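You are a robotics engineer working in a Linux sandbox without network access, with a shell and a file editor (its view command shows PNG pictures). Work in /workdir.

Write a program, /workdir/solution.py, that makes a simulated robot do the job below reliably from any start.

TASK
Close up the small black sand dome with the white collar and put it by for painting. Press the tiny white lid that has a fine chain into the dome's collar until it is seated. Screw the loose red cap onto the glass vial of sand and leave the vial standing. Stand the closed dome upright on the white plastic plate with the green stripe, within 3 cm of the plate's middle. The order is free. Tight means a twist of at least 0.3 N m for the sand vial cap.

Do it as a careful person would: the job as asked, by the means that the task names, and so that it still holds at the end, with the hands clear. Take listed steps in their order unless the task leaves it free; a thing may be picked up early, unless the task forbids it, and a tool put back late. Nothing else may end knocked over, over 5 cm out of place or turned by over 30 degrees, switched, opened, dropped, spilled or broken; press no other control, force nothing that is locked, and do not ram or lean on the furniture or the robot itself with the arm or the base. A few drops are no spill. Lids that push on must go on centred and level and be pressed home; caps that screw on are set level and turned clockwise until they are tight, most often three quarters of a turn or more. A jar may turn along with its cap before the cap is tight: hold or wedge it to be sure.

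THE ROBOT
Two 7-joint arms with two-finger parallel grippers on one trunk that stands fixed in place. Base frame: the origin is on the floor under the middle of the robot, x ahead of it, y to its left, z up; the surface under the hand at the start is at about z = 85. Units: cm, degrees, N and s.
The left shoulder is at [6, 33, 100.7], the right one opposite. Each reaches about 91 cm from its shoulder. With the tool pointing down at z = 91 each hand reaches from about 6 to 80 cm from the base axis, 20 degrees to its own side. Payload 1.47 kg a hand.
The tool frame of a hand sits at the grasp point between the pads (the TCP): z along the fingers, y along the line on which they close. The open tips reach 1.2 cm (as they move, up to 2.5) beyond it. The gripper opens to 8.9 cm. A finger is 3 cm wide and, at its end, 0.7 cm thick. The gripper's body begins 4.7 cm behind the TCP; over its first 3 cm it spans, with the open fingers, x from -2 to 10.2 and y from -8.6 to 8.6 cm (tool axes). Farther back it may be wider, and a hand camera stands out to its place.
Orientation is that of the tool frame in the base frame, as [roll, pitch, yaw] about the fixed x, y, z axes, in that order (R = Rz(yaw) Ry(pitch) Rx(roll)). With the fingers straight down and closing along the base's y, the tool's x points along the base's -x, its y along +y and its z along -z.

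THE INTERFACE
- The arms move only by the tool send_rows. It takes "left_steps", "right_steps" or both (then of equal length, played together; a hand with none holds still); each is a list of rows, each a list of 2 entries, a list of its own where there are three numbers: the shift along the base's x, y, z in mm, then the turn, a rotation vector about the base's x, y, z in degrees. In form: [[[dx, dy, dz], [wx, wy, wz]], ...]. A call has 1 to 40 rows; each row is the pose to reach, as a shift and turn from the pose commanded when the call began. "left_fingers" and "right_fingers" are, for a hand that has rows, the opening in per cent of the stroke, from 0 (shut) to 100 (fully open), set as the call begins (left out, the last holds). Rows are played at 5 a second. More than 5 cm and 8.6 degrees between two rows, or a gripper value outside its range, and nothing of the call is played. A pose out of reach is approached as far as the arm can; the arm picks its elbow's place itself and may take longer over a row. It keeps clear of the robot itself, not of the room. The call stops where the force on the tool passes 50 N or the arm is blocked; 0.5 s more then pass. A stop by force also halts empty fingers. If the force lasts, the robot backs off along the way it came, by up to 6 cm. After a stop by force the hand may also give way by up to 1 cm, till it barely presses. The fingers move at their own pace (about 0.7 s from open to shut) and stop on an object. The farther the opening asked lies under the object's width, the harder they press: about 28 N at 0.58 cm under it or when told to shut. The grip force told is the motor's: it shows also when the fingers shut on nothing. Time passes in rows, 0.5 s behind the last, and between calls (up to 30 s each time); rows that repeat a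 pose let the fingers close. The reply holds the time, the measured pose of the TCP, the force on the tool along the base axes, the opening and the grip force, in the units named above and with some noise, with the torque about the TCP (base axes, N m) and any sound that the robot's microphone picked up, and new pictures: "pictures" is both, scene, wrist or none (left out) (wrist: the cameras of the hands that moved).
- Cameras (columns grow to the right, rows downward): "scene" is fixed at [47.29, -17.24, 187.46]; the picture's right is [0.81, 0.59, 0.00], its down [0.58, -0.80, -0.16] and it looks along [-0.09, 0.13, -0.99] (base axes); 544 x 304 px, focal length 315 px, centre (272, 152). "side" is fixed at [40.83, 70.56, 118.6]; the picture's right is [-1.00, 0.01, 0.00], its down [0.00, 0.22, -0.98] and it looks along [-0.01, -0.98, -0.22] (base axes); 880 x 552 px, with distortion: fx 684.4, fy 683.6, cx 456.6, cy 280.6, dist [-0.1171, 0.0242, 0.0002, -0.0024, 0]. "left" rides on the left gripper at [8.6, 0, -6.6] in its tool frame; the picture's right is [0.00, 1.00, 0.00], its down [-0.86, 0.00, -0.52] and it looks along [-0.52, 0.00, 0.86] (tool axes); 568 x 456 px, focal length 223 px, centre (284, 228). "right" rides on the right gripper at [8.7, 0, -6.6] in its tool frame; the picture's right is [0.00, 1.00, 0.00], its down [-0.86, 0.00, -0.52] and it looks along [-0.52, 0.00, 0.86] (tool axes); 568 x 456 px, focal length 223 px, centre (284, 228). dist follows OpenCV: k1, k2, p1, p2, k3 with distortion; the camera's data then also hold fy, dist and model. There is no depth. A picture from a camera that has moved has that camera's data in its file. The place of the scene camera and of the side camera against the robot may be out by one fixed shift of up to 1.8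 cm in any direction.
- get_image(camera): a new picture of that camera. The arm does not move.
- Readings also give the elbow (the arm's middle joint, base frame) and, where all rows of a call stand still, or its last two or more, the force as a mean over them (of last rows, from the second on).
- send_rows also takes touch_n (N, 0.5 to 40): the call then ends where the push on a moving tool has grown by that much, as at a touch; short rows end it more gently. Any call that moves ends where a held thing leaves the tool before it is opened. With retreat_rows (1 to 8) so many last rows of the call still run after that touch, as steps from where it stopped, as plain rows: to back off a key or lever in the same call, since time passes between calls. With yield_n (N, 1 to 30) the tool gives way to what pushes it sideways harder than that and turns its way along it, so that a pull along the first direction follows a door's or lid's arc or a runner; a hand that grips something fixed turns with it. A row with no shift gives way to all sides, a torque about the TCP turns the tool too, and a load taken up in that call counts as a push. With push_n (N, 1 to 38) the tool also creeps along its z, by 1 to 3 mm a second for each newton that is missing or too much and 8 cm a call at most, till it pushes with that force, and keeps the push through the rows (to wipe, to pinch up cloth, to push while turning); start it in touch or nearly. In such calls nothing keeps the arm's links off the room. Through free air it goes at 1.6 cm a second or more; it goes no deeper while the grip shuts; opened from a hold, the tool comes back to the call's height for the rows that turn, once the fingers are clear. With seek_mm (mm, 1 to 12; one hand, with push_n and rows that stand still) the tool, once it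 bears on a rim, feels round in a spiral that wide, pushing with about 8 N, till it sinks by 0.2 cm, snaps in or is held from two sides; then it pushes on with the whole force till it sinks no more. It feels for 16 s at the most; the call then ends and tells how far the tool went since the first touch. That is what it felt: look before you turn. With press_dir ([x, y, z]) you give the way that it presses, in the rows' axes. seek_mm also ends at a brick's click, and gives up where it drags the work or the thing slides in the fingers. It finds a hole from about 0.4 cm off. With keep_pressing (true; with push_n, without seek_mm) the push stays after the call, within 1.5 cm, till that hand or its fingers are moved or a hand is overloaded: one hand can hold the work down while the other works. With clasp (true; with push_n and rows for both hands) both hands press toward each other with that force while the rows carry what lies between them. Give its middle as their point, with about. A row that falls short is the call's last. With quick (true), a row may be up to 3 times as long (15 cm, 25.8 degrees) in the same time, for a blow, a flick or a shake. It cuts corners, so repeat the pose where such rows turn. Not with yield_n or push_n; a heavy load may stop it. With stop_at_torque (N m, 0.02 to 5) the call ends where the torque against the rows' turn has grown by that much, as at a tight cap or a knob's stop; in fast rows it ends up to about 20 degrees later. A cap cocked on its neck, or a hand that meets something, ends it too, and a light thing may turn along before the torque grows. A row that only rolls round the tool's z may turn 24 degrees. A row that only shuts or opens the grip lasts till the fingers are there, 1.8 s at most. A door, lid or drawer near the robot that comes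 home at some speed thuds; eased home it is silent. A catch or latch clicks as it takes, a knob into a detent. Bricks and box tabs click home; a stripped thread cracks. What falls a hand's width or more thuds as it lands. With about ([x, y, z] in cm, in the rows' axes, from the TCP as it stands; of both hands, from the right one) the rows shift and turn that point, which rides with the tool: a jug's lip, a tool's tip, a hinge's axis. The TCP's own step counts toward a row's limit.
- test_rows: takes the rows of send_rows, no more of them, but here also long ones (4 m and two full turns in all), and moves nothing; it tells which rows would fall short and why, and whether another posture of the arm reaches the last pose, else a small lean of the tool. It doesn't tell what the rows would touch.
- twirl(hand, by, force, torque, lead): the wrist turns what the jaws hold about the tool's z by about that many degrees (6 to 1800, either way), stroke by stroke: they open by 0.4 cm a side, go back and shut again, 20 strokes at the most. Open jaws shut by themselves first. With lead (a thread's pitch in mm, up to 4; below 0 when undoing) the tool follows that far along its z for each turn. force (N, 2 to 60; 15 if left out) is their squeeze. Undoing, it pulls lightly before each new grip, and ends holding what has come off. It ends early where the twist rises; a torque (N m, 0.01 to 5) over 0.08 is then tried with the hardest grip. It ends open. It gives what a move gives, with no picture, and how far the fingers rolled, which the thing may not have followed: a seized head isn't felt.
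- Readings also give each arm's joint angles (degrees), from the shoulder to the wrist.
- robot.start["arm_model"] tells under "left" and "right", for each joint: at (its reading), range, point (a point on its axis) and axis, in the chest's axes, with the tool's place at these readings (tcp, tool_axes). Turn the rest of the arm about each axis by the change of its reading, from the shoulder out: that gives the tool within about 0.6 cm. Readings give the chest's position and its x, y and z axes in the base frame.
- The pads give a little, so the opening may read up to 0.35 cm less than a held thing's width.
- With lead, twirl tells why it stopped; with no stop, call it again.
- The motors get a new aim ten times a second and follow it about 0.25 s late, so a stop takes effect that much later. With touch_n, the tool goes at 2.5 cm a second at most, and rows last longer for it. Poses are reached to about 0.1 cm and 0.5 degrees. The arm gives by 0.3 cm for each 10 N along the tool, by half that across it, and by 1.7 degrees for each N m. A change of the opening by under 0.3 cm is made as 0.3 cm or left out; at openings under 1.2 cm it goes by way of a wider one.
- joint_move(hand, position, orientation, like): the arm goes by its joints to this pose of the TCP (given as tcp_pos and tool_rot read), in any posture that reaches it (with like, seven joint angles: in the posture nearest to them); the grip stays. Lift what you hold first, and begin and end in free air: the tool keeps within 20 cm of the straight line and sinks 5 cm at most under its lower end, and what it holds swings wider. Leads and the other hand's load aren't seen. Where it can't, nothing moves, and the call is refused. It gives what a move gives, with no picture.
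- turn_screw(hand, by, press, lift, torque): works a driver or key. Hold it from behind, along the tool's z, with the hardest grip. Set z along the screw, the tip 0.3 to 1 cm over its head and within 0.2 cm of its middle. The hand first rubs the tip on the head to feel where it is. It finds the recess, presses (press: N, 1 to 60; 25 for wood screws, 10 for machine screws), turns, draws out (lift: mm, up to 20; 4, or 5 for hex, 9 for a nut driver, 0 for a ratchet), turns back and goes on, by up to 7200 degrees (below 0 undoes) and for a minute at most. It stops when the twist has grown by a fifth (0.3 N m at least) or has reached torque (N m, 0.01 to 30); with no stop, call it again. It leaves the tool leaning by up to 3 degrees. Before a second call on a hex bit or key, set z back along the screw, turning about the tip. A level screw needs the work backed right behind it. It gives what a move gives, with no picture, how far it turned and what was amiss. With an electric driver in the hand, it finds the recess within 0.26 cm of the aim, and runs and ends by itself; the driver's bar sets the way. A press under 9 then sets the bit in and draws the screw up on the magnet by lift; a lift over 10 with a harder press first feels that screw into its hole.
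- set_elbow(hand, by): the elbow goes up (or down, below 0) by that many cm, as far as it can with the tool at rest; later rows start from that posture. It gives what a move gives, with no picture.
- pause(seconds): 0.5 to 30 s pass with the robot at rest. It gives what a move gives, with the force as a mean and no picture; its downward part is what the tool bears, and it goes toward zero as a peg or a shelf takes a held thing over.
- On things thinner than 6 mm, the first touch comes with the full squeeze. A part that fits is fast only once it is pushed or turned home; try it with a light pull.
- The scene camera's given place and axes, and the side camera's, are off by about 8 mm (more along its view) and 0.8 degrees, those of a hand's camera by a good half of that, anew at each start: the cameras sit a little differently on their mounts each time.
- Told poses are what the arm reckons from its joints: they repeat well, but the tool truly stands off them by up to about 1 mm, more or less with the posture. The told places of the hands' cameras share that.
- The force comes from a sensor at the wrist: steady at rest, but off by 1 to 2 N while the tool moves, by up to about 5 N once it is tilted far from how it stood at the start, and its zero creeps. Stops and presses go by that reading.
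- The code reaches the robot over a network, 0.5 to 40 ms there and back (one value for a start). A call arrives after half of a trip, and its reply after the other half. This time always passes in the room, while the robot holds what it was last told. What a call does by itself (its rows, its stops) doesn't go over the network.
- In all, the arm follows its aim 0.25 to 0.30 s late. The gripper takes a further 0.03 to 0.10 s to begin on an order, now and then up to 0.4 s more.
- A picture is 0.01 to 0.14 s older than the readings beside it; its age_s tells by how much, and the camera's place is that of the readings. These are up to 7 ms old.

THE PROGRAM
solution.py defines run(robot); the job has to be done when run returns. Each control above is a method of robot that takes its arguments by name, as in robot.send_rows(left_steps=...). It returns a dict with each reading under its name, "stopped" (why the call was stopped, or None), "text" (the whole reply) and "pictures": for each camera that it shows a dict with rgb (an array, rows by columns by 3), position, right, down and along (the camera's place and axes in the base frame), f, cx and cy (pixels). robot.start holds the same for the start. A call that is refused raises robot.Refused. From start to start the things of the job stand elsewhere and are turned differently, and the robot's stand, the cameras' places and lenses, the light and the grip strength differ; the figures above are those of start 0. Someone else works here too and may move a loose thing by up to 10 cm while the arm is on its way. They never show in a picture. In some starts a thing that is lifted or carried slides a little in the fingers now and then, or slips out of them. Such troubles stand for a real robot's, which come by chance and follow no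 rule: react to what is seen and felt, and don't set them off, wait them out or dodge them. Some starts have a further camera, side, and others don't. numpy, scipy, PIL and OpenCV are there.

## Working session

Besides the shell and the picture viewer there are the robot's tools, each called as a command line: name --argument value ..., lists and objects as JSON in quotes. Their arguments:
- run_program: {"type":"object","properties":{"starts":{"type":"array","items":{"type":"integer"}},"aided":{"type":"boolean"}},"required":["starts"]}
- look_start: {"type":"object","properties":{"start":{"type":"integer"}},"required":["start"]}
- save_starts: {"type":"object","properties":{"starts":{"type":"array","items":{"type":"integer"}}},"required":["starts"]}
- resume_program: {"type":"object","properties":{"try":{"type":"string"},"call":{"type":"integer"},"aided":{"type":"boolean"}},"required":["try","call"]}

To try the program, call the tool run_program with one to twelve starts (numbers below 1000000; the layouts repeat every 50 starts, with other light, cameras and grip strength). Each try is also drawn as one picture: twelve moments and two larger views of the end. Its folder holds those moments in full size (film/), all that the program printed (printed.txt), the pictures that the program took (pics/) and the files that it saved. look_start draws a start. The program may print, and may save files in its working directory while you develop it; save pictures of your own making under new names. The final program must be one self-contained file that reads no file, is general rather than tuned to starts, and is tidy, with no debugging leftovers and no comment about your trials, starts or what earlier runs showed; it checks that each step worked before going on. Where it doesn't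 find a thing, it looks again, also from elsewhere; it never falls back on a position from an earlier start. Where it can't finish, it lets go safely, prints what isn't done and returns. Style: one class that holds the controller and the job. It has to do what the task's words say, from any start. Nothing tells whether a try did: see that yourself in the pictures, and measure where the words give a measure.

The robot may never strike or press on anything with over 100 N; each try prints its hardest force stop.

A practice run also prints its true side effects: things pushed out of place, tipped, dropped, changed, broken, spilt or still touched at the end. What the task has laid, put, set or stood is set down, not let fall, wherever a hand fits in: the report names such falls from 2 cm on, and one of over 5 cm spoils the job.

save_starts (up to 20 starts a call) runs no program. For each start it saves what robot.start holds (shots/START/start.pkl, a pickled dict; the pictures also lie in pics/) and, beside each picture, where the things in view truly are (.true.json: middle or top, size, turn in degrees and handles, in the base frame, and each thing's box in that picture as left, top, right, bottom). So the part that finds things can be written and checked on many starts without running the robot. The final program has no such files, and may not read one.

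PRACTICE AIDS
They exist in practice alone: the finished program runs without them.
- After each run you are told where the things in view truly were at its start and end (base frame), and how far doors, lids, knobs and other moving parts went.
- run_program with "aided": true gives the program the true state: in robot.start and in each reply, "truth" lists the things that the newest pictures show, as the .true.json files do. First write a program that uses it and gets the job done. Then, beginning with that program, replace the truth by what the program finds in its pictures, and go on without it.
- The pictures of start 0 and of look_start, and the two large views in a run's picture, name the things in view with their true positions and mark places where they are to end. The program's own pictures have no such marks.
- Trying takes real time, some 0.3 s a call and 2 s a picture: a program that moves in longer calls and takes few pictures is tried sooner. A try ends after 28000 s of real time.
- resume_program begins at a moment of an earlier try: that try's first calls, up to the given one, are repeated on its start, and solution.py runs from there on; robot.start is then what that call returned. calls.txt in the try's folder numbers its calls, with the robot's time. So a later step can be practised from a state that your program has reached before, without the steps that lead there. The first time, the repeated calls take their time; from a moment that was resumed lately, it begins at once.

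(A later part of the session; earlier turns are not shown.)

```bash
cd /workdir; cat src/0_head.py src/1_arms.py src/2_eyes.py
```

```text
"""Close the sand dome, cap the sand vial and stand the dome on the plate."""
import contextlib
import itertools
from collections import namedtuple
from types import SimpleNamespace

import cv2
import numpy as np
from scipy import ndimage
from scipy.optimize import least_squares
from scipy.spatial.transform import Rotation

UP = np.array([0.0, 0.0, 1.0])
SIDE = {"left": 1, "right": -1}
OTHER = {"left": "right", "right": "left"}
STROKE = 8.89
CELL, RISE = 0.2, 0.4
AREA = (np.array([20.0, -54.0]), np.array([90.0, 58.0]))
# Where the left hand looks over the bench from, as x, y, yaw and lean; the right hand mirrors it.
SURVEY = [(46, 24, 10, 0), (62, 26, 70, -25), (60, 10, 30, 10), (52, 16, 150, -10), (44, 2, 100, -25)]

# Turned shapes as (height along the axis, radius), in cm.
LID = np.array([(-0.66, 0.56), (0.0, 0.74), (0.25, 0.61), (0.39, 0.32)])
COLLAR = np.array([(0.0, 0.95)])
BODY = np.array([(-4.25, 2.2), (-2.0, 2.15), (-1.1, 1.8), (-0.4, 1.2)])
CAP = np.array([(-0.55, 1.45), (0.5, 1.45)])
VIAL = np.array([(0.1, 1.38), (5.0, 1.38), (6.6, 1.15)])
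PLATE = np.array([12.0, 8.4])

# lies: the ways a thing may rest, as the shape to fit, its stuff, the height of its origin and its tilt;
# merit: the least fit that is believed; hang: how far it reaches below its origin when carried;
# depth: how far the finger tips go past its origin.
Thing = namedtuple("Thing", "lies merit width height hang depth")
THINGS = {
    "dome": Thing([(COLLAR, "white", 4.35, 0), (COLLAR, "white", 4.75, 0)], 0.12, 4.3, 4.9, 4.35, 3.3),
    "vial": Thing([(VIAL, None, 0, 0), (CAP + [6.6, 0], "red", 0, 0)], 0.08, 2.8, 7.4, 0, -4.0),
    "cap": Thing([(CAP, "red", 0.55, 0), (CAP, "red", 1.45, 90)], 0.12, 2.9, 1.2, 1.5, 0.42),
    "lid": Thing([(LID, "white", -0.55, 76), (LID, "white", -0.35, 145)], 0.12, 1.4, 1.5, 3.7, 0.6),
    "plate": Thing([], 0.3, 0, 0, 0, 0)}
# The height and the yaws of the tool for a close look, where more than a plain one is needed.
SCANS = {"dome": (9.5, (40, 120, 200, 280)), "lid": (12, (40, 105, 170, 235))}
CHAIN = 3.2  # from the lid's flange to the middle of the bar at the chain's end
PLUG = 0.68  # from the lid's flange to its lower face
LID_YAW = 280  # of the left tool while the right camera watches the lid
# Two ways for the bar through the collar: along the bar in half lengths, height, and cm a row.
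THREADING = [[(-0.95, 1, 0.3), (-0.95, 0.1, 0.15), (0.65, 0.1, 0.06), (0, -0.5, 0.08), (0, -2, 0.15)],
             [(-0.75, 1, 0.3), (-0.75, 0.22, 0.15), (0.5, 0.22, 0.05), (0, -0.5, 0.08), (0, -2, 0.15)]]
# The way of the lid's low edge into the collar: ahead of its middle, height, and tilt in degrees.
DIPPING = [(0.42, 0.5, 20), (0.42, 0.15, 20), (0.42, 0.05, 20), (0.42, -0.05, 20), (0.42, -0.14, 20)]
LEVELLING = [(0.6, -0.14, 20), (0.8, -0.13, 20), (1.05, -0.14, 0), (1.05, -0.25, 0)]
PITCH = 0.4
TWIST = 0.38
HINDRANCE = 10


def unit(v):
    return np.asarray(v, float) / np.linalg.norm(v, axis=-1, keepdims=True)


def heading(yaw, tilt=90.0):
    """The direction with this bearing, so many degrees off the vertical."""
    yaw, tilt = np.radians(np.broadcast_arrays(yaw, tilt))
    return np.stack([np.cos(yaw) * np.sin(tilt), np.sin(yaw) * np.sin(tilt), np.cos(tilt)], axis=-1)


def attitude(angles):
    """Tool axes for (yaw, lean, roll). At zero the fingers point down, with the camera toward the robot."""
    yaw, lean, roll = angles
    return Rotation.from_euler("ZYX", [yaw, -lean, roll], degrees=True).as_matrix() * [-1, 1, -1]


def tip_reach(gap):
    """How far the finger tips stand beyond the TCP."""
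    return np.sqrt(5.5 ** 2 - ((gap - 1.8) / 2) ** 2) - 3


def gripper_boxes(gap):
    """The gripper as boxes (x, y and z ranges) in the tool frame."""
    inner, tip = gap / 2, tip_reach(gap)
    finger = [(-1.5, 1.5, inner, inner + 0.7, tip - 3.8, tip),
              (-0.8, 0.8, inner + 0.7, inner + 1.35, tip - 4.5, tip - 1),
              (-1.4, 1.4, inner + 0.3, inner + 1.8, tip - 6.5, tip - 3.8)]
    finger += [(-0.7, 0.7, inner + 1.5 + 0.9 * k, inner + 2.4 + 0.9 * k, tip - 6.3 - 0.5 * k, tip - 4.9 - 0.5 * k)
               for k in range(4)]
    mirrored = [(x0, x1, -y1, -y0, z0, z1) for x0, x1, y0, y1, z0, z1 in finger]
    body = [(-2.3, 2.3, -5.1, 5.1, -8, -4.6), (-3.7, 3.7, -5, 5, -17, -8),
            (-5.6, -3.3, -1.7, 1.7, -12, -8.3), (7.4, 11, -1.3, 1.3, -10, -5.8), (-4.8, 4.8, -4.8, 4.8, -29, -17)]
    return np.array(finger + mirrored + body).reshape(-1, 3, 2)


class Job:
    class Setback(Exception):
        """A step did not go as planned."""

    def __init__(self, robot):
        self.robot, self.state = robot, robot.start
        self.random = np.random.default_rng(0)
        self.aim = {hand: (None, np.zeros(3)) for hand in SIDE}
        self.mount = {hand: np.zeros(6) for hand in SIDE}
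        self.matches = {hand: [] for hand in SIDE}
        self.overview = {hand: [] for hand in SIDE}
        self.held = {hand: None for hand in SIDE}
        self.table, self.rim, self.fumbles = 85.0, None, 0
        self.relief = np.zeros(self.cell(AREA[1]), np.float32)
        self.places, self.views, self.chosen, self.misses, self.tried = {}, [], [], [], []
        self.threaded = self.seated = self.tight = self.upset = False
        self.sound, self.sides = "", itertools.cycle((100, 340, 220))
        self.map_room()
        for hand in SIDE:
            self.aim_here(hand)

    # ---- the arms ----

    def pose(self, hand):
        return (np.array(self.state[hand + "_tcp_pos"], float),
                Rotation.from_euler("xyz", self.state[hand + "_tool_rot"], degrees=True).as_matrix())

    def gap(self, hand):
        return self.state[hand + "_finger_gap"]

    def aim_here(self, hand):
        place, axes = self.pose(hand)
        angles = Rotation.from_matrix(axes * [-1, 1, -1]).as_euler("ZYX", degrees=True) * [1, -1, 1]
        angles[0] += 360 * np.round((self.aim[hand][1][0] - angles[0]) / 360)
        self.aim[hand] = place, angles

    @staticmethod
    def line(start, goal, step=4.0, turn=8.0):
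        """Poses (place and angles in one) that lead straight from start to goal."""
        count = int(max(np.linalg.norm(goal[:3] - start[:3]) / step, np.linalg.norm(goal[3:] - start[3:]) / turn)) + 1
        return np.linspace(start, goal, count + 1)[1:]

    def follow(self, hand, way, gap=None, hold=1, **options):
        """Go along poses. Returns whether a touch or twist that was asked for ended the move."""
        way = np.vstack([way] + [way[-1]] * hold)
        if gap is not None:
            options[hand + "_fingers"] = float(np.clip(100 * gap / STROKE, 0, 100))
        most = 20 if np.ptp(way[:, 3:], axis=0).sum() > 150 else 40
        for part in np.split(way, range(most, len(way), most)):
            base, back = self.aim[hand][0], attitude(self.aim[hand][1]).T
            rows = [[(10 * (pose[:3] - base)).tolist(),
                     Rotation.from_matrix(attitude(pose[3:]) @ back).as_rotvec(degrees=True).tolist()] for pose in part]
            self.state = self.robot.send_rows(**{hand + "_steps": rows}, **options)
            self.aim[hand] = part[-1, :3], part[-1, 3:]
            stopped, self.sound = self.state["stopped"], self.state.get("heard") or self.sound
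            if stopped:
                self.aim_here(hand)
                if "left the tool" in stopped or not options.keys() & {"touch_n", "stop_at_torque"}:
                    raise self.Setback(stopped)
                return True
        place, axes = self.pose(hand)
        twist = Rotation.from_matrix(axes @ attitude(way[-1, 3:]).T).magnitude()
        if np.linalg.norm(place - way[-1, :3]) > 1.2 or twist > 0.1:
            self.aim_here(hand)
            raise self.Setback(f"the {hand} hand fell short")
        return False

    def move(self, hand, place=None, angles=None, step=4.0, turn=8.0, spot=(0, 0, 0), **options):
        """Bring a spot of the tool frame straight to a place, while the tool turns to these angles."""
        start = np.concatenate(self.aim[hand])
        start[:3] += attitude(start[3:]) @ spot
        goal = np.concatenate([start[:3] if place is None else place, start[3:] if angles is None else angles])
        way = self.line(start, goal, step, turn)
        way[:, :3] -= [attitude(pose[3:]) @ spot for pose in way]
        return self.follow(hand, way, **options)

    def shift(self, hand, by, **options):
        return self.move(hand, self.aim[hand][0] + by, **options)

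    def fingers(self, hand, gap):
        self.move(hand, gap=gap, hold=4)

    def holds(self, hand, name):
        width = THINGS[name].width
        return self.state[hand + "_finger_force"] > 3 and 0.85 * width < self.gap(hand) < width + 0.2

    @staticmethod
    def span(hand, place, angles):
        """The way from the shoulder to the wrist."""
        return place - 24.7 * attitude(angles)[:, 2] - [6, 33 * SIDE[hand], 100.7]

    def spare_reach(self, hand, place, angles):
        span, along = self.span(hand, place, angles), attitude(angles)[:, 2]
        return 62.5 - np.hypot(np.linalg.norm(np.cross(span, along)) - 7.6, span @ along)

    def ease(self, hand, place, height=5):
        """The reach that a hand has to spare over a place on the bench, with its fingers down."""
        return self.spare_reach(hand, np.append(place[:2], self.table + height), np.zeros(3))

    def reaches(self, hand, place, angles):
        return (self.spare_reach(hand, place, angles) > 0 and np.linalg.norm(self.span(hand, place, angles)) > 24
                and 20 <= angles[0] * SIDE[hand] <= 290)

    @staticmethod
    def inward(hand, place):
        """The bearing from a place to the arm's shoulder, counted as for the left arm."""
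        return np.degrees(np.arctan2(33 - SIDE[hand] * place[1], 6 - place[0])) % 360

    def straighten(self, hand, place, angles):
        """Go by the joints to the usual posture: the elbow over the line from shoulder to hand, no joint near its end."""
        inward = self.inward(hand, place)
        like = [180 - inward, 10, 0, 100, 0, 90, np.clip(SIDE[hand] * angles[0] - inward, -170, 170)]
        with contextlib.suppress(self.robot.Refused):
            self.state = self.robot.joint_move(
                hand=hand, position=place.tolist(), like=[float(angle) for angle in like],
                orientation=Rotation.from_matrix(attitude(angles)).as_euler("xyz", degrees=True).tolist())
            self.aim[hand] = place, angles
            if self.state["stopped"]:
                self.aim_here(hand)

    def unwind(self, hand):
        """Free an arm whose wrist has flipped or that has run into the end of a joint."""
        joints, (place, angles) = np.array(self.state[hand + "_joint angles"]), self.aim[hand]
        if joints[5] < 0 or abs(joints[::2]).max() > 170:
            with contextlib.suppress(self.Setback):
                self.move(hand, np.append(place[:2], self.table + 27), angles - [30 * np.sign(joints[6]) * SIDE[hand], 0, 0])
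            self.straighten(hand, *self.rest(hand))

    def rest(self, hand):
        return np.array([32, 40 * SIDE[hand], self.table + 28]), np.array([90.0 * SIDE[hand], 0, 0])

    def park(self, hand):
        place, angles = self.rest(hand)
        if np.linalg.norm(self.aim[hand][0] - place) > 1:
            self.travel(hand, place, angles)
            joints = self.state[hand + "_joint angles"]
            if abs(joints[2]) > 25 or joints[5] < 0:
                self.straighten(hand, place, angles)

    # ---- pictures and the cameras' mounts ----

    def look(self, hand):
        return self.take_in(hand, self.robot.get_image(camera=hand)["pictures"][hand])

    def take_in(self, hand, picture):
        u, _, v = np.linalg.svd(np.column_stack([picture["right"], picture["down"], picture["along"]]))
        view = SimpleNamespace(
            hand=hand, log=np.log(np.float32(picture["rgb"]) + 12), told=(np.array(picture["position"], float), u @ v),
            lens=np.array([[picture["f"], 0, picture["cx"] - 0.5], [0, picture["f"], picture["cy"] - 0.5], [0, 0, 1]]),
            tool=self.pose(hand), gap=self.gap(hand), drift=0)
        view.grey = view.log.mean(2)
        view.free = self.free_pixels(view)
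        return view

    def free_pixels(self, view, margin=4):
        """Where the gripper does not hide the scene."""
        mask = np.ones(view.grey.shape, np.uint8)
        place, axes = view.tool
        for box in gripper_boxes(view.gap)[:14]:
            corners = np.array(list(itertools.product(*box))) @ axes.T + place
            cv2.fillConvexPoly(mask, cv2.convexHull(self.project(view, corners).round().astype(np.int32)), 0)
        mask[int(len(mask) * 0.86):] = 0
        return cv2.erode(mask, None, iterations=margin if self.mount[view.hand].any() else 20)

    def camera(self, view, mount=None):
        """The camera's place and axes, corrected for how it sits on its mount."""
        mount = self.mount[view.hand] if mount is None else mount
        place, axes = view.told
        return place + view.drift + axes @ mount[:3], axes @ Rotation.from_rotvec(mount[3:6]).as_matrix()

    def project(self, view, points):
        place, axes = self.camera(view)
        seen = (np.asarray(points) - place) @ (view.lens @ axes.T).T
        return seen[..., :2] / np.maximum(seen[..., 2:], 0.5)

    def plane(self, view, z):
        """The homography from (x, y) on the level plane at z to the view's pixels."""
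        place, axes = self.camera(view)
        return view.lens @ axes.T @ np.column_stack([[1, 0, 0], [0, 1, 0], z * UP - place])

    def flatten(self, view, image, z, grid, outside=0, how=cv2.INTER_LINEAR):
        """An image of the view, drawn onto a grid (corner, cell, shape) on the level plane at z."""
        (x, y), cell, shape = grid
        onto = self.plane(view, z) @ [[0, cell, x], [cell, 0, y], [0, 0, 1]]
        flat = cv2.warpPerspective(image, onto, shape[::-1], flags=how | cv2.WARP_INVERSE_MAP, borderValue=[outside] * 4)
        flat[np.add.outer(onto[2, 1] * np.arange(shape[0]), onto[2, 0] * np.arange(shape[1])) + onto[2, 2] < 1] = outside
        return flat

    @staticmethod
    def grain(grey, size=2.0):
        """The fine texture of an image, with its contrast evened out."""
        fine = grey - cv2.GaussianBlur(grey, (0, 0), size)
        return fine / np.sqrt(cv2.GaussianBlur(fine * fine, (0, 0), size * 1.5) + 0.004 ** 2)

    def match_table(self, one, two, coarse):
        """Rays, in each camera's axes, to the same patches of the table top."""
        places = [self.camera(view)[0] for view in (one, two)]
        cell = coarse * (max(places[0][2], places[1][2]) - self.table) / one.lens[0, 0]
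        size = int(520 / coarse)
        corner = (places[0] + places[1])[:2] / 2 - cell * size / 2
        grid, flats, shared = (corner, cell, (size, size)), [], 1
        for view, place in zip((one, two), places):
            blur = 0.8 * cell * view.lens[0, 0] / (place[2] - self.table)
            flat = self.flatten(view, cv2.GaussianBlur(view.grey, (0, 0), blur), self.table, grid)
            flats.append(np.uint8(np.clip(128 + 45 * self.grain(flat, 3.0), 0, 255)))
            shared = shared & self.flatten(view, view.free, self.table, grid)
        spots = np.argwhere(cv2.erode(shared, np.ones((25, 25), np.uint8))[::10, ::10])[:, ::-1].astype(np.float32) * 10
        if len(spots) < 10:
            return None
        ahead = cv2.calcOpticalFlowPyrLK(*flats, spots, None, winSize=(25, 25), maxLevel=1)[0]
        back, _, error = cv2.calcOpticalFlowPyrLK(*flats[::-1], ahead, None, winSize=(25, 25), maxLevel=1)
        good = (np.linalg.norm(back - spots, axis=1) < 0.3) & (error[:, 0] < 32)
        rays = []
        for view, found in ((one, spots), (two, ahead)):
            place, axes = self.camera(view)
            points = np.column_stack([corner + found[good, ::-1] * cell, np.full(good.sum(), self.table)])
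            rays.append((points - place) @ axes)
        return *(SimpleNamespace(told=view.told, drift=0) for view in (one, two)), *rays, cell

    def fit_mount(self, hand, matches):
        """Fit a camera's mount, and the table's height until a touch has told it, so that matched rays meet on the table."""
        def misses(values):
            found = [values[:6] / [3, 3, 3, 0.03, 0.03, 0.03]]
            for one, two, rays1, rays2, cell in matches:
                spots = []
                for view, rays in ((one, rays1), (two, rays2)):
                    place, axes = self.camera(view, values)
                    rays = rays @ axes.T
                    spots.append(place + rays * ((self.table + values[6:].sum() - place[2]) / rays[:, 2:]))
                found.append((spots[0] - spots[1])[:, :2].ravel() / cell)
            return np.concatenate(found)

        values = self.mount[hand] if self.rim else np.append(self.mount[hand], 0)
        for scale in (1, 0.25):
            values = least_squares(misses, values, loss="cauchy", f_scale=scale,
                                   x_scale=[1, 1, 1, 0.03, 0.03, 0.03, 1][:len(values)]).x
        self.mount[hand], self.table = values[:6], self.table + values[6:].sum()

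    def calibrate(self, views, rounds=(1,)):
        """Improve one hand's camera mount with the table top as these views show it, from coarse to fine."""
        hand = views[0].hand
        for coarse in rounds:
            matches = [self.match_table(one, two, coarse) for one, two in itertools.combinations(views, 2)]
            matches = self.matches[hand] + [match for match in matches if match]
            self.fit_mount(hand, matches)
        self.matches[hand] = matches
        for view in views:
            view.free = self.free_pixels(view)
```

```bash
cd /workdir; cat src/3_relief.py src/3b_room.py src/4_find.py src/5_fit.py
```

```text
    # ---- the relief of the table ----

    def sweep(self, views, deep):
        """Give each view the height of what its pixels show, by trying level planes against the other views."""
        rows, columns = views[0].grey.shape
        marks, nearness = [], np.append(np.arange(0.995, 1.09, 0.005), 1.09 * 1.012 ** np.arange(75))
        if deep:
            nearness = np.append(np.arange(0.26, 0.97, 0.02), nearness)
        for view in views:
            soft = cv2.GaussianBlur(view.log, (0, 0), 0.7)
            grey = soft.mean(2)
            marks.append(np.dstack([0.5 * self.grain(grey), 2 * (grey - np.median(grey[view.free > 0])),
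                                    4 * (soft[..., 0] - soft[..., 2]), 9 * (1 - view.free)]).astype(np.float32))
        for view, own in zip(views, marks):
            room = self.camera(view)[0][2] - self.table
            levels = self.table + room * (1 - 1 / nearness)
            best, view.heights = np.full((2, rows, columns), 1.3, np.float32)
            view.heights[:] = np.nan
            for z in levels:
                first, second = np.full((2, rows, columns), 3, np.float32)
                back = np.linalg.inv(self.plane(view, z))
                for other, theirs in zip(views, marks):
                    if other is not view:
                        moved = cv2.warpPerspective(theirs, self.plane(other, z) @ back, (columns, rows),
                                                    flags=cv2.INTER_LINEAR | cv2.WARP_INVERSE_MAP, borderValue=[9] * 4)
                        cost = cv2.blur(np.minimum(cv2.transform(cv2.absdiff(moved, own), np.ones((1, 4))), 2), (7, 7))
                        first, second = np.minimum(first, cost), np.minimum(second, np.maximum(first, cost))
                cost = (first + second) / 2 + 0.04 * (z > self.table + 1.8) + 0.02 * (z < self.table - 0.5)
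                better = (cost < best) & (view.free > 0)
                best[better], view.heights[better] = cost[better], z
            view.heights = cv2.medianBlur(np.nan_to_num(view.heights), 5)
            view.heights[view.heights == 0] = np.nan

    def fuse(self, views, low, high, growth):
        """Redraw the relief between two corners, wherever enough swept views see it; it may rise by so much."""
        first, last = (np.clip(self.cell(corner), 0, self.relief.shape) for corner in (low, high))
        window = np.s_[first[0]:last[0], first[1]:last[1]]
        grid = (AREA[0] + first * CELL, CELL, tuple(last - first))
        relief, sure = np.zeros(grid[2], np.float32), np.zeros(grid[2], bool)
        ceiling = ndimage.maximum_filter(self.relief[window], 5) + growth
        for height in np.arange(0, 19, 0.15):
            z = self.table + height
            below = z - np.array([self.flatten(view, view.heights, z, grid, np.nan, cv2.INTER_NEAREST) for view in views])
            slack = 0.2 + 0.03 * height
            hits, free = (abs(below) < slack).sum(0), (below > slack).sum(0)
            solid = (hits >= 2 + (height > 12)) & (hits > 2 * free) & ((free == 0) | (height < 6) | (hits >= 4))
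            solid &= height < ceiling
            relief[solid] = height - np.where(abs(below) < slack, below, 0).sum(0)[solid] / hits[solid]
            sure |= solid
        self.relief[window][sure] = relief[sure]

    @staticmethod
    def cell(point):
        return np.round((np.asarray(point)[..., :2] - AREA[0]) / CELL).astype(int)

    def round_about(self, name, margin):
        """The cells that a thing covers where it was last seen."""
        spots = AREA[0] + np.stack(np.indices(self.relief.shape), axis=-1) * CELL
        return np.linalg.norm(spots - self.places[name][:2], axis=2) < THINGS[name].width / 2 + margin

    def note(self, name, pose):
        """Keep where a thing is now, and clear the relief where it was."""
        if name in self.places:
            self.relief[self.round_about(name, 0.7)] = 0
        self.places[name] = pose
        self.map_room()

    def map_room(self, without=(), floor=0.0):
        """Work out, level by level, how far each cell is from whatever stands there, but for some things."""
        relief = cv2.morphologyEx(self.relief, cv2.MORPH_OPEN, np.ones((2, 2), np.uint8))
        relief = cv2.morphologyEx(relief, cv2.MORPH_CLOSE, np.ones((5, 5), np.uint8))
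        patches, _ = ndimage.label(relief > 1.5)
        relief[(patches > 0) & (np.bincount(patches.ravel())[patches] < 45)] = 0
        for name in self.places:
            relief[self.round_about(name, 0.7)] = 0
        for name in self.places.keys() - set(without) - {held.name for held in self.held.values() if held}:
            relief = np.maximum(relief, self.round_about(name, 0.1) * THINGS[name].height)
        self.room = []
        for height in np.arange(0, 22, RISE):
            solid = np.uint8(relief > max(height - RISE, floor + 0.4))
            self.room.append(np.minimum(cv2.distanceTransform(1 - solid, cv2.DIST_L2, 5), 50)
                             - cv2.distanceTransform(solid, cv2.DIST_L2, 3).clip(0, 50))
        self.room = np.array(self.room) * np.float32(CELL)

    @staticmethod
    def skin(boxes):
        """Points over the faces of boxes."""
        points = []
        for box in boxes:
            pitch = 0.35 if np.ptp(box, axis=1).prod() < 25 else 0.9
            block = np.stack(np.meshgrid(*[np.linspace(*span, int(np.ptp(span) / pitch) + 2) for span in box]), axis=-1)
            face = np.ones(block.shape[:3], bool)
            face[1:-1, 1:-1, 1:-1] = False
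            points.append(block[face])
        return np.vstack(points)

    def leeway(self, points):
        """How far each point is, sideways, from the nearest obstacle."""
        index = np.column_stack([(points[:, 2] - self.table) / RISE, (points[:, :2] - AREA[0]) / CELL])
        return ndimage.map_coordinates(self.room, index.T, order=1, mode="nearest")

    def clearance(self, hand, skin, place, angles):
        """The least leeway of the gripper and of the underside of what it holds."""
        points, held = skin @ attitude(angles).T, self.held[hand]
        if held:
            thing = THINGS[held.name]
            under = heading(np.arange(0, 360, 20)) * thing.width / 2 - thing.hang * UP
            points = np.vstack([points, attitude(angles) @ held.spot + under])
        return self.leeway(points + place).min()

    def choose(self, hand, gap, options, way=UP):
        """Of grasps (place, angles, cost) that are come at from this way, the best in reach, with its whole cost."""
        skin, rated = self.skin(gripper_boxes(gap)), []
        for place, angles, cost in options:
            if self.reaches(hand, place, angles):
                axes = attitude(angles)
                back = -unit(axes[:, 2] * [1, 1, 0]) if way is None else way
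                leeway = np.min([self.leeway(skin @ axes.T + place + back * far) for far in (0, 1, 2.5, 5)], axis=0)
                cost += (np.clip(0.6 - leeway, 0, 1.2) ** 2).sum()
                cost += 12 * sum(np.linalg.norm(place - at) < 2 and abs(angles - how).max() < 4 for at, how in self.misses)
                rated.append((place, angles, cost))
        place, angles, cost = min(rated, key=lambda option: option[2], default=(None, None, np.inf))
        self.chosen = [(place, angles)] if rated else []
        return place, angles, cost

    def route(self, hand, start, goal, z, bend, step):
        """Poses up to z, across and down. The tool swings round only while it hangs down, and stays in reach."""
        ends = [np.concatenate([end[:2], [max(end[2], z)], end[3:]]) for end in (start, goal)]
        between = [part * ends[1] + (1 - part) * ends[0] for part in (0.3, 0.7)]
        for pose, end in zip(between, ends):
            pose[:3] += bend * heading(np.degrees(np.arctan2(*(goal - start)[1::-1])) + 90)
            if abs(goal[3] - start[3]) > 65:
                pose[3:] = end[3], *np.clip(end[4:], -20, 20)
        way = np.vstack([self.line(*pair, step) for pair in itertools.pairwise([start, ends[0], *between, ends[1], goal])])
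        for pose in way[:-1]:
            pose[:3] += heading(SIDE[hand] * self.inward(hand, pose)) * max(0, -self.spare_reach(hand, pose[:3], pose[3:]))
        return way

    def travel(self, hand, place, angles, gap=None):
        """Go to a pose through free air, no higher than need be; a load goes round things rather than over them."""
        gap, bends, step = (None, (0, 6, -6, 12, -12), 2.0) if self.held[hand] else (gap, (0,), 3.5)
        skin = self.skin(gripper_boxes(max(self.gap(hand), gap or 0)))
        start, goal = np.concatenate(self.aim[hand]), np.concatenate([place, angles])
        for z, bend in itertools.product(np.arange(min(start[2], goal[2], self.table + 28), self.table + 29), bends):
            level = [pose for pose in self.route(hand, start, goal, z, bend, 1.5) if pose[2] > z - 0.01]
            room = [self.clearance(hand, skin, pose[:3] - UP, pose[3:]) for pose in level]
            if min(room) > min(1.5, room[0] - 0.1, room[-1] - 0.1) > 0 and (not bend or np.min(level, axis=0)[0] > 33):
                break
        else:
            bend = 0
        self.follow(hand, self.route(hand, start, goal, z, bend, step), gap)
        if abs(self.state[hand + "_joint angles"][2]) > 40:
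            self.state = self.robot.set_elbow(hand=hand, by=25)

    # ---- finding the things ----

    def likeness(self, view, stuff):
        """How much each pixel looks like this stuff, from 0 to 1."""
        def ramp(values, no, yes):
            return np.clip((values - no) / (yes - no), 0, 1)

        if stuff == "plate or dome":
            return np.max([self.likeness(view, part) for part in ("white", "green", "black")], axis=0)
        red, green, blue = cv2.split(view.log)
        wood = (view.free > 0) & (red - blue > 0.3)
        warm, light = red - blue - np.median((red - blue)[wood]) + 0.58, view.grey - np.median(view.grey[wood])
        if stuff == "black":
            return ramp(light, -0.5, -1.3)
        if stuff == "red":
            return ramp(red - green, 0.3, 0.65)
        if stuff == "green":
            return ramp(green - red, 0.0, 0.08) * ramp(green - blue, 0.08, 0.2)
        if stuff == "wood":
            return ramp(abs(warm - 0.58), 0.25, 0.12) * ramp(abs(light), 0.5, 0.25)
        white = ramp(abs(warm), 0.5, 0.15) * ramp(light, -0.7, -0.1)
        if stuff == "white":
            return white
        if stuff == "small white":
            height = np.nan_to_num(view.heights) - np.float32(self.table)
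            return white * ramp(height, 0.7, 1.1) * ramp(height, 2.6, 2.1)
        around = [cv2.medianBlur(np.uint8(np.clip(image * 80 + 128, 0, 255)), 71) / np.float32(80) - 1.6
                  for image in (light, warm)]
        return (ramp(np.maximum((around[0] - light) / 0.3, (around[1] - warm) / 0.15), 0.15, 1)
                * ramp(light, -1.3, -0.9) * ramp(warm, 0.1, 0.25) * ramp(red - green, 0.45, 0.3))

    def section(self, views, stuff, height):
        """How much the views agree that this stuff fills each cell at this height."""
        grid = (AREA[0], CELL, self.relief.shape)
        seen = np.sort([self.flatten(view, np.where(view.free, self.likeness(view, stuff), np.float32(np.nan)),
                                     self.table + height, grid, np.nan) for view in views], axis=0)
        count = (~np.isnan(seen)).sum(0)
        lower = np.arange(len(views))[:, None, None] < (count + 1) // 2
        return np.where(count >= 2, np.where(lower, seen, 0).sum(0) / np.maximum((count + 1) // 2, 1), 0).astype(np.float32)

    @staticmethod
    def band(image, inner, outer):
        """The mean over a ring round each cell."""
        reach = np.arange(-int(outer / CELL), int(outer / CELL) + 1) * CELL
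        radius = np.hypot(*np.meshgrid(reach, reach))
        ring = np.float32((radius >= inner) & (radius <= outer))
        return cv2.filter2D(image, -1, ring / ring.sum())

    @staticmethod
    def oblong(image):
        """How much the image stands out, round each cell, in the shape of the plate."""
        spots = (np.stack(np.indices((85, 85)), axis=-1) - 42) * CELL
        found = []
        for angle in range(0, 180, 6):
            beyond = (abs(spots @ heading([angle, angle + 90])[:, :2].T) - PLATE / 2).max(2)
            inside, outside = np.float32(beyond < 0), np.float32((beyond > 0) & (beyond < 1))
            found.append(cv2.filter2D(image, -1, inside / inside.sum() - outside / outside.sum()))
        return np.max(found, axis=0)

    def spot(self, views, name):
        """Places where the thing may be, with their merit, the best first."""
        def blob(stuff, height, inner, outer):
            cut = self.section(views, stuff, height)
            return self.band(cut, 0, inner) - self.band(cut, outer, outer * 1.4)

        if name == "dome":
            merit = np.minimum(blob("black", 2.0, 2.0, 2.9) * 1.5, self.band(self.section(views, "white", 4.4), 0.6, 0.9) * 1.5)
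        elif name == "cap":
            merit = blob("red", 0.8, 1.2, 1.9)
        elif name == "vial":
            merit = np.maximum(sum(blob("sand", height, 1.3, 2.0) for height in (1, 3, 5)) / 3, blob("red", 6.9, 1.2, 1.9))
        elif name == "plate":
            stripe = self.band(self.section(views, "green", 0.4), 0, 5)
            merit = self.oblong(self.section(views, "plate or dome", 0.4)) * np.minimum(0.4 + 40 * stripe, 1)
        else:
            merit = np.maximum(blob("small white", 1.0, 0.5, 1.1), blob("small white", 1.4, 0.5, 1.1))
        peaks = np.argwhere((merit == ndimage.maximum_filter(merit, 15)) & (merit > 0.15))
        return sorted(((merit[tuple(peak)], AREA[0] + peak * CELL) for peak in peaks), key=lambda found: -found[0])

    # ---- fitting shapes to the pictures ----

    @staticmethod
    def sample(image, pixels):
        pixels = np.float32(pixels).reshape(len(pixels), -1, 2)
        return cv2.remap(image, pixels[..., 0], pixels[..., 1], cv2.INTER_LINEAR)

    def outline(self, view, shape, centres, axes):
        """For each pose of a turned shape: its middle in the view, points round its outline and their normals."""
        one = unit(np.cross(axes, [0.31, 0.23, 0.11]))
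        turn = heading(np.arange(0, 360, 15))[:, :2]
        rim = np.einsum("tk,knd->ntd", turn, np.array([one, np.cross(axes, one)]))
        rims = np.concatenate([(centres + axes * height)[:, None] + rim * radius for height, radius in shape], axis=1)
        pixels = self.project(view, rims)
        middle = pixels.mean(1, keepdims=True)
        ways = heading(np.arange(0, 360, 7.5))[:, :2]
        reach = ((pixels - middle) @ ways.T).max(1)[:, None] / np.maximum(ways @ ways.T, 1e-3)
        return middle, middle + reach.min(2)[..., None] * ways, ways[reach.argmin(2)]

    def judge(self, views, shape, stuff):
        """A function that tells, for each view, how well poses (x, y, z, bearing, tilt) fit the edges in it."""
        images = []
        for view in views:
            red, _, blue = cv2.split(view.log)
            colour = view.log[..., 0] - view.log[..., 1] if stuff == "red" else red - blue
            like = np.ones_like(red) if stuff is None else self.likeness(view, stuff)
            images.append(cv2.GaussianBlur(np.dstack([view.grey, 1.5 * colour, like, np.float32(view.free)]), (0, 0), 0.6))

        def merits(poses):
            found = []
            for view, image in zip(views, images):
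                middle, rim, normals = self.outline(view, shape, poses[:, :3], heading(poses[:, 3], poses[:, 4]))
                near, far, inside = (self.sample(image, pixels) for pixels in
                                     (rim - 0.8 * normals, rim + 0.8 * normals, rim - 2.0 * normals))
                edge = np.sqrt(np.linalg.norm(near[..., :2] - far[..., :2], axis=2) + 0.02) - 0.15
                found.append((edge * inside[..., 2] * far[..., 3] - 0.15 * (1 - inside[..., 2])).mean(1))
            return np.array(found)

        return merits

    def climb(self, merits, guess, spread, leash=0):
        """The best pose near a guess, by random search, with its merit. The leash is the cost of straying."""
        kept, merit = np.empty((0, len(guess))), np.empty(0)
        for k in range(22):
            seeds = kept[self.random.integers(len(kept), size=80)] if k else np.tile(guess, (240, 1))
            tries = seeds + self.random.normal(size=seeds.shape) * spread * 0.84 ** k
            kept = np.vstack([kept, tries])
            merit = np.append(merit, merits(tries).mean(0) - ((tries - guess) ** 2 * leash).sum(1))
            best = np.argsort(-merit)[:12]
            kept, merit = kept[best], merit[best]
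        return kept.mean(0), merit[0]
```

```bash
cd /workdir; cat src/6_locate.py src/6b_pick.py
```

```text
    # ---- locating ----

    def survey(self, hand):
        """Look over one half of the bench from above."""
        self.park(OTHER[hand])
        views = []
        for x, y, yaw, lean in SURVEY:
            place = np.array([x, y * SIDE[hand], self.table + 24])
            self.travel(hand, place, np.array([yaw * SIDE[hand], lean, 0.0]), STROKE)
            views.append(self.look(hand))
        if not self.matches[hand]:
            self.calibrate(views, rounds=(4, 2, 1))
        self.sweep(views, deep=True)
        self.overview[hand] = views
        self.fuse(self.overview["left"] + self.overview["right"], *AREA, 20)
        self.map_room()

    def scan(self, hand, spot, height, yaws, gap=STROKE):
        """Pictures from above a spot, from several sides."""
        skin, views = self.skin(gripper_boxes(gap)), []
        yaws = SIDE[hand] * np.array(yaws, float)
        for yaw in yaws[::1 if abs(yaws[0] - self.aim[hand][1][0]) < abs(yaws[-1] - self.aim[hand][1][0]) else -1]:
            place, angles = np.append(spot[:2], self.table + height) + 3 * heading(yaw), np.array([yaw, 0, 0])
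            while self.spare_reach(hand, place, angles) < 0:
                place = place + heading(SIDE[hand] * self.inward(hand, place))
            while place[2] < self.table + 24 and self.clearance(hand, skin, place - UP, angles) < 1:
                place = place + UP
            self.travel(hand, place, angles, gap)
            views.append(self.look(hand))
        self.views = views
        return views

    def fit(self, views, name, spot):
        """The pose (x, y, z, bearing, tilt) of a thing that the views show near a spot, with its merit."""
        if name == "plate":
            return np.append(spot, self.table + 0.4), 1
        pixels = [self.project(view, [[*spot, self.table + 1]]) for view in views]
        views = [view for view, pixel in zip(views, pixels) if self.sample(view.free, pixel)[0, 0]][:4] or views
        found, base = [], self.table
        if name == "lid":
            base += ndimage.median_filter(self.relief, 3)[tuple(self.cell(spot))]
        for shape, stuff, height, tilt in THINGS[name].lies:
            merits = self.judge(views, shape, stuff)
            for bearing in range(0, 360, 90) if tilt else [0]:
                guess = np.array([*spot, base + height, bearing, tilt])
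                found.append(self.climb(merits, guess, np.array([0.22, 0.22, 0.1, 30 * (tilt > 0), 0]), [0, 0, 0.25, 0, 0]))
        return max(found, key=lambda fitted: fitted[1])

    def shows(self, point, stuff):
        """Whether the last close views show this stuff round a point."""
        ring = point + 0.25 * heading(np.arange(0, 360, 30))
        return np.median([self.sample(self.likeness(view, stuff), self.project(view, ring)) for view in self.views]) > 0.5

    def find(self, views, name, near=(6, 0), within=80):
        """Poses that the thing may have, as far as these views tell, with their merit, the best first."""
        found = []
        for merit, spot in [found for found in self.spot(views, name) if np.linalg.norm(found[1] - near) < within][:5]:
            pose, shaped = self.fit(views, name, spot)
            found.append((merit * shaped, pose))
        return sorted(found, key=lambda rated: -rated[0])

    def has_chain(self, views, lid):
        """Whether a chain or its bar lies beside the lid."""
        merits, guess = self.bar_judge(views), lid[:3] - 1.5 * heading(lid[3]) * (lid[4] > 30) - 0.5 * UP
        return any(self.climb(merits, np.append(guess, [bearing, 90]), np.array([1, 1, 0.05, 30, 0]),
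                              [0.01, 0.01, 1, 0, 0])[1] > 0.08 for bearing in range(0, 180, 30))

    def orient_cap(self, cap):
        """The cap's pose with its axis toward the closed face. The open face shows by the shadow inside it."""
        if cap[4]:
            wrong = "cap" in self.places and heading(*cap[3:]) @ heading(*self.places["cap"][3:]) < 0
        else:
            ring = cap[:3] + 0.55 * UP + 1.05 * heading(np.arange(0, 360, 15))
            wrong = np.median([np.ptp(self.sample(view.log, self.project(view, ring))[..., 0]) for view in self.views]) > 0.4
        return np.append(cap[:3], [cap[3] + 180, 180 - cap[4]]) if wrong else cap

    def inspect(self, hand, name, spot):
        """Look for a thing closely round a spot. Returns its pose, or None."""
        for _ in range(3):
            views = self.scan(hand, spot, *SCANS.get(name, (12, (50, 130, 210))))
            if len(self.matches[hand]) < 40:
                self.calibrate(views)
            if name == "lid":
                self.sweep(views, deep=False)
                self.fuse(views, spot[:2] - 12, spot[:2] + 12, 2)
            near = [pose for merit, pose in self.find(views, name, spot[:2], 13)
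                    if merit > THINGS[name].merit and (name != "lid" or self.has_chain(views, pose))]
            if not near:
                return None
            if np.linalg.norm(near[0][:2] - spot[:2]) < 3:
                return self.orient_cap(near[0]) if name == "cap" else near[0]
            spot = near[0]
        return None

    def candidates(self, name):
        """Spots to look for a thing at: where it was last, then what the surveys suggest, old and new."""
        if name in self.places:
            yield self.places[name]
        for fresh in (False, True):
            for hand in SIDE if fresh else ():
                self.survey(hand)
            for _, pose in self.find(self.overview["left"] + self.overview["right"], name)[:3]:
                yield pose

    def locate(self, hand, name):
        for spot in self.candidates(name):
            self.park(OTHER[hand])
            pose = self.inspect(hand, name, spot)
            if pose is not None:
                self.note(name, pose)
                return pose
        raise self.Setback(f"the {name} is not to be found")

    def take_stock(self):
        for hand in SIDE:
            self.survey(hand)
        for name in ("dome", "vial", "cap", "plate"):
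            for _, pose in self.find(self.overview["left"] + self.overview["right"], name)[:1]:
                self.note(name, pose)
        return True

    # ---- picking up and setting down ----

    def grasps(self, hand, thing, pose, floor, yaws):
        """Grasps across a thing's axis, with the fingers as nearly along it as the surface under it allows."""
        for yaw in yaws:
            ahead, aside, up = heading(pose[3] - yaw, pose[4])
            slope, skew = (np.degrees(np.arctan2(ahead, up)) + 150) % 360 - 150, np.degrees(np.arcsin(aside))
            for lean in {np.clip(-slope, -62, 30), *((-40, 0) if pose[4] > 40 else ())} if abs(skew) < 19 else ():
                angles, cant = np.array([yaw, lean, 0.0]), abs(slope + lean)
                out, _, down = heading(0, abs(lean))
                corner = np.clip(1.5 - (pose[2] - self.table - floor - thing.depth * down) / max(out, 0.01), 0, 1.05)
                spot = [np.sign(lean) * corner, 0, tip_reach(thing.width) - thing.depth]
                awkward = abs(SIDE[hand] * yaw - self.inward(hand, pose)) / 200
                regrasp = (60 - 45 * (self.fumbles % 4)) * (cant > 22)
                yield pose[:3] - attitude(angles) @ spot, angles, 0.04 * skew ** 2 + cant / 20 + awkward + regrasp

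    def confirm(self, hand, name, pose):
        """Make sure, just before the fingers go round it, that the dome or the vial still stands where it stood."""
        merits = self.judge([self.look(hand)], *((BODY, "black") if name == "dome" else (VIAL, None)))
        if self.climb(merits, pose, np.array([0.1, 0.1, 0.1, 0, 0]), [0.3, 0.3, 0.3, 0, 0])[1] < 0.2:
            raise self.Setback(f"the {name} has been moved")

    def pick(self, hand, name, pose, under=None, yaws=None):
        """Close the fingers on a thing, which may rest on another. Keeps where it is in the tool frame."""
        thing = THINGS[name]._replace(depth=0.37) if under == "dome" else THINGS[name]
        gap, floor = 1.4 * thing.width, pose[2] - 0.7 - self.table if name == "lid" and not under else 0
        self.map_room((name, under), floor)
        place, angles, _ = self.choose(hand, gap, self.grasps(hand, thing, pose, floor, yaws or SIDE[hand] * np.arange(20, 290, 3)))
        if place is None:
            raise self.Setback(f"the {name} is out of reach")
        self.fumbles += 1
        self.map_room(floor=floor)
        self.travel(hand, place + max(4, thing.depth + 2.5) * UP, angles, gap)
        if thing.height > 4:
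            self.confirm(hand, name, pose)
        if self.move(hand, place + 0.4 * UP, step=0.4, touch_n=4):
            raise self.Setback(f"something is in the way of the {name}")
        if self.move(hand, place - 0.3 * UP * (angles[1] < -45), step=0.1, touch_n=2):
            self.shift(hand, 0.03 * UP)
        self.fingers(hand, thing.width - 0.5)
        if not self.holds(hand, name):
            raise self.Setback(f"the fingers missed the {name}")
        (place, axes), self.fumbles = self.pose(hand), 0
        self.held[hand] = SimpleNamespace(name=name, spot=(pose[:3] - place) @ axes * [1, 0, 1],
                                          axis=heading(pose[3], pose[4]) @ axes, free=under != "dome")
        self.map_room(floor=floor)
        return self.held[hand]

    def carried(self, hand, held):
        """The pose of a thing in the fingers."""
        place, axes = self.pose(hand)
        x, y, z = axes @ held.axis
        return np.append(place + axes @ held.spot, np.degrees([np.arctan2(y, x), np.arctan2(np.hypot(x, y), z)]))

    def lift(self, hand, name, pose):
        held = self.pick(hand, name, pose)
        self.shift(hand, (4.5 if name == "lid" else 1.5) * UP, step=0.4)
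        return held

    def take(self, hand, name):
        """Lift a thing off the bench, with the fingers along its axis; if need be, lay it down better first."""
        for _ in range(5):
            pose = self.locate(hand, name)
            if self.ease(hand, pose) < min(0, self.ease(OTHER[hand], pose)):
                self.carry(name, [])
            elif -self.lift(hand, name, pose).axis[2] > (0.87 if name == "lid" else 0.99):
                return
            else:
                self.lay(hand, self.free_spots(hand, pose))
        raise self.Setback(f"the {name} does not lie so that it can be taken")

    def carry(self, name, spots):
        """Move a thing to the best of these spots or, if no hand reaches both, to where either hand can get it."""
        within = {hand: [(spot, cost) for spot, cost in spots if self.ease(hand, spot) > 1] for hand in SIDE}
        hand = max(("right", "left"), key=lambda hand: (min(self.ease(hand, self.places[name]), 2), bool(within[hand])))
        pose = self.locate(hand, name)
        self.lift(hand, name, pose)
        self.lay(hand, within[hand] or self.free_spots(hand, pose))

    def make_way(self, hindrance, **offers):
        """Move the first of these things that has a spot, on offer or free, at which the hindrance is small."""
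        for name in filter(self.places.__contains__, offers):
            pose, good = self.places[name], []
            for spot, cost in offers[name] + self.free_spots("right", pose, 30):
                self.places[name] = spot
                good.append((spot, cost, hindrance()))
            self.places[name] = pose
            self.map_room()
            good = [(spot, cost + left) for spot, cost, left in good if left < 0.8 * HINDRANCE]
            if good:
                return self.carry(name, good)
        raise self.Setback("there is no room to work in")

    def free_spots(self, hand, origin, count=6):
        """Bare places on the bench, each with a cost for the way there, for what stands near and for the reach."""
        bare = self.band(self.section(self.overview["left"] + self.overview["right"], "wood", 0), 0, 5)[::15, ::15]
        spots = np.array([[*AREA[0] + cell * 15 * CELL, self.table] for cell in np.argwhere(bare > 0.8)]).reshape(-1, 3)
        costs = (np.linalg.norm(spots - origin[:3], axis=1) / 15 - self.leeway(spots).clip(0, 9) / 1.5
                 + np.linalg.norm(spots[:, :2] - [48, 12 * SIDE[hand]], axis=1) / 10
                 + [sum(max(0, 4 - self.ease(side, spot)) for side in SIDE) / 2 for spot in spots])
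        return [(spots[k], costs[k]) for k in np.argsort(costs)[:count]]

    def lay(self, hand, spots):
        """Set the held thing down at one of these spots, as nearly the way it should rest as the hand can turn it."""
        held, options = self.held[hand], []
        cant, hang = np.degrees(np.arctan2(-held.axis[0], -held.axis[2])), THINGS[held.name].hang
        ways = [(90, 76), (270, -76)] if held.name == "lid" else [(yaw, 0) for yaw in range(20, 290, 10)]
        for (spot, cost), (yaw, slope) in itertools.product(spots, ways):
            angles = np.array([SIDE[hand] * yaw, np.clip(cant - slope, -62, 30), 0])
            cost += abs(cant - slope - angles[1]) / 10 + abs(angles[0] - self.aim[hand][1][0]) / 200
            options.append((spot + hang * UP - attitude(angles) @ held.spot, angles, cost))
        place, angles, _ = self.choose(hand, 1.4 * THINGS[held.name].width, options)
        if place is None:
            raise self.Setback(f"there is no place for the {held.name}")
        trail = heading(90 * SIDE[hand]) * 0.6 * (held.name == "lid")
        self.travel(hand, place + 1.5 * UP - 4 * trail, angles)
        if not self.shift(hand, 6 * (trail - UP), step=0.15, touch_n=3):
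            raise self.Setback(f"the {held.name} found nothing to rest on")
        self.let_go(hand)

    def let_go(self, hand):
        """Open the fingers and draw them back along their length."""
        held, (place, axes) = self.held[hand], self.pose(hand)
        if held or place[2] < self.table + 18:
            self.held[hand] = None
            if held:
                self.note(held.name, self.carried(hand, held))
            self.fingers(hand, max(self.gap(hand), THINGS[held.name].width if held else 0) + 1.1)
            self.shift(hand, -5 * axes[:, 2], step=0.7)

    def feel_in(self, hand, place, pitch):
        """Dab round a place where the held thing rests on a rim, on two grids. Returns whether it sank in."""
        grid = np.array([a * heading(0) + b * heading(60) for a, b in itertools.product(range(-3, 4), repeat=2)])
        between = grid + heading(30) / np.sqrt(3)
        for offset in sorted(grid, key=np.linalg.norm)[:19] + sorted(between, key=np.linalg.norm)[:27]:
            way = np.tile(np.concatenate(self.aim[hand]), (10, 1))
            way[2:, :2] = (place + pitch * offset)[:2]
            way[:, 2] = place[2] + np.array([0.4, 0.6, 0.6, 0.5, 0.3, 0.15, 0.05, -0.05, -0.13, -0.2])
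            self.follow(hand, way, hold=2)
            if self.pose(hand)[0][2] < place[2] - 0.11:
                return True
        self.shift(hand, 0.8 * UP, step=0.4)
        return False
```

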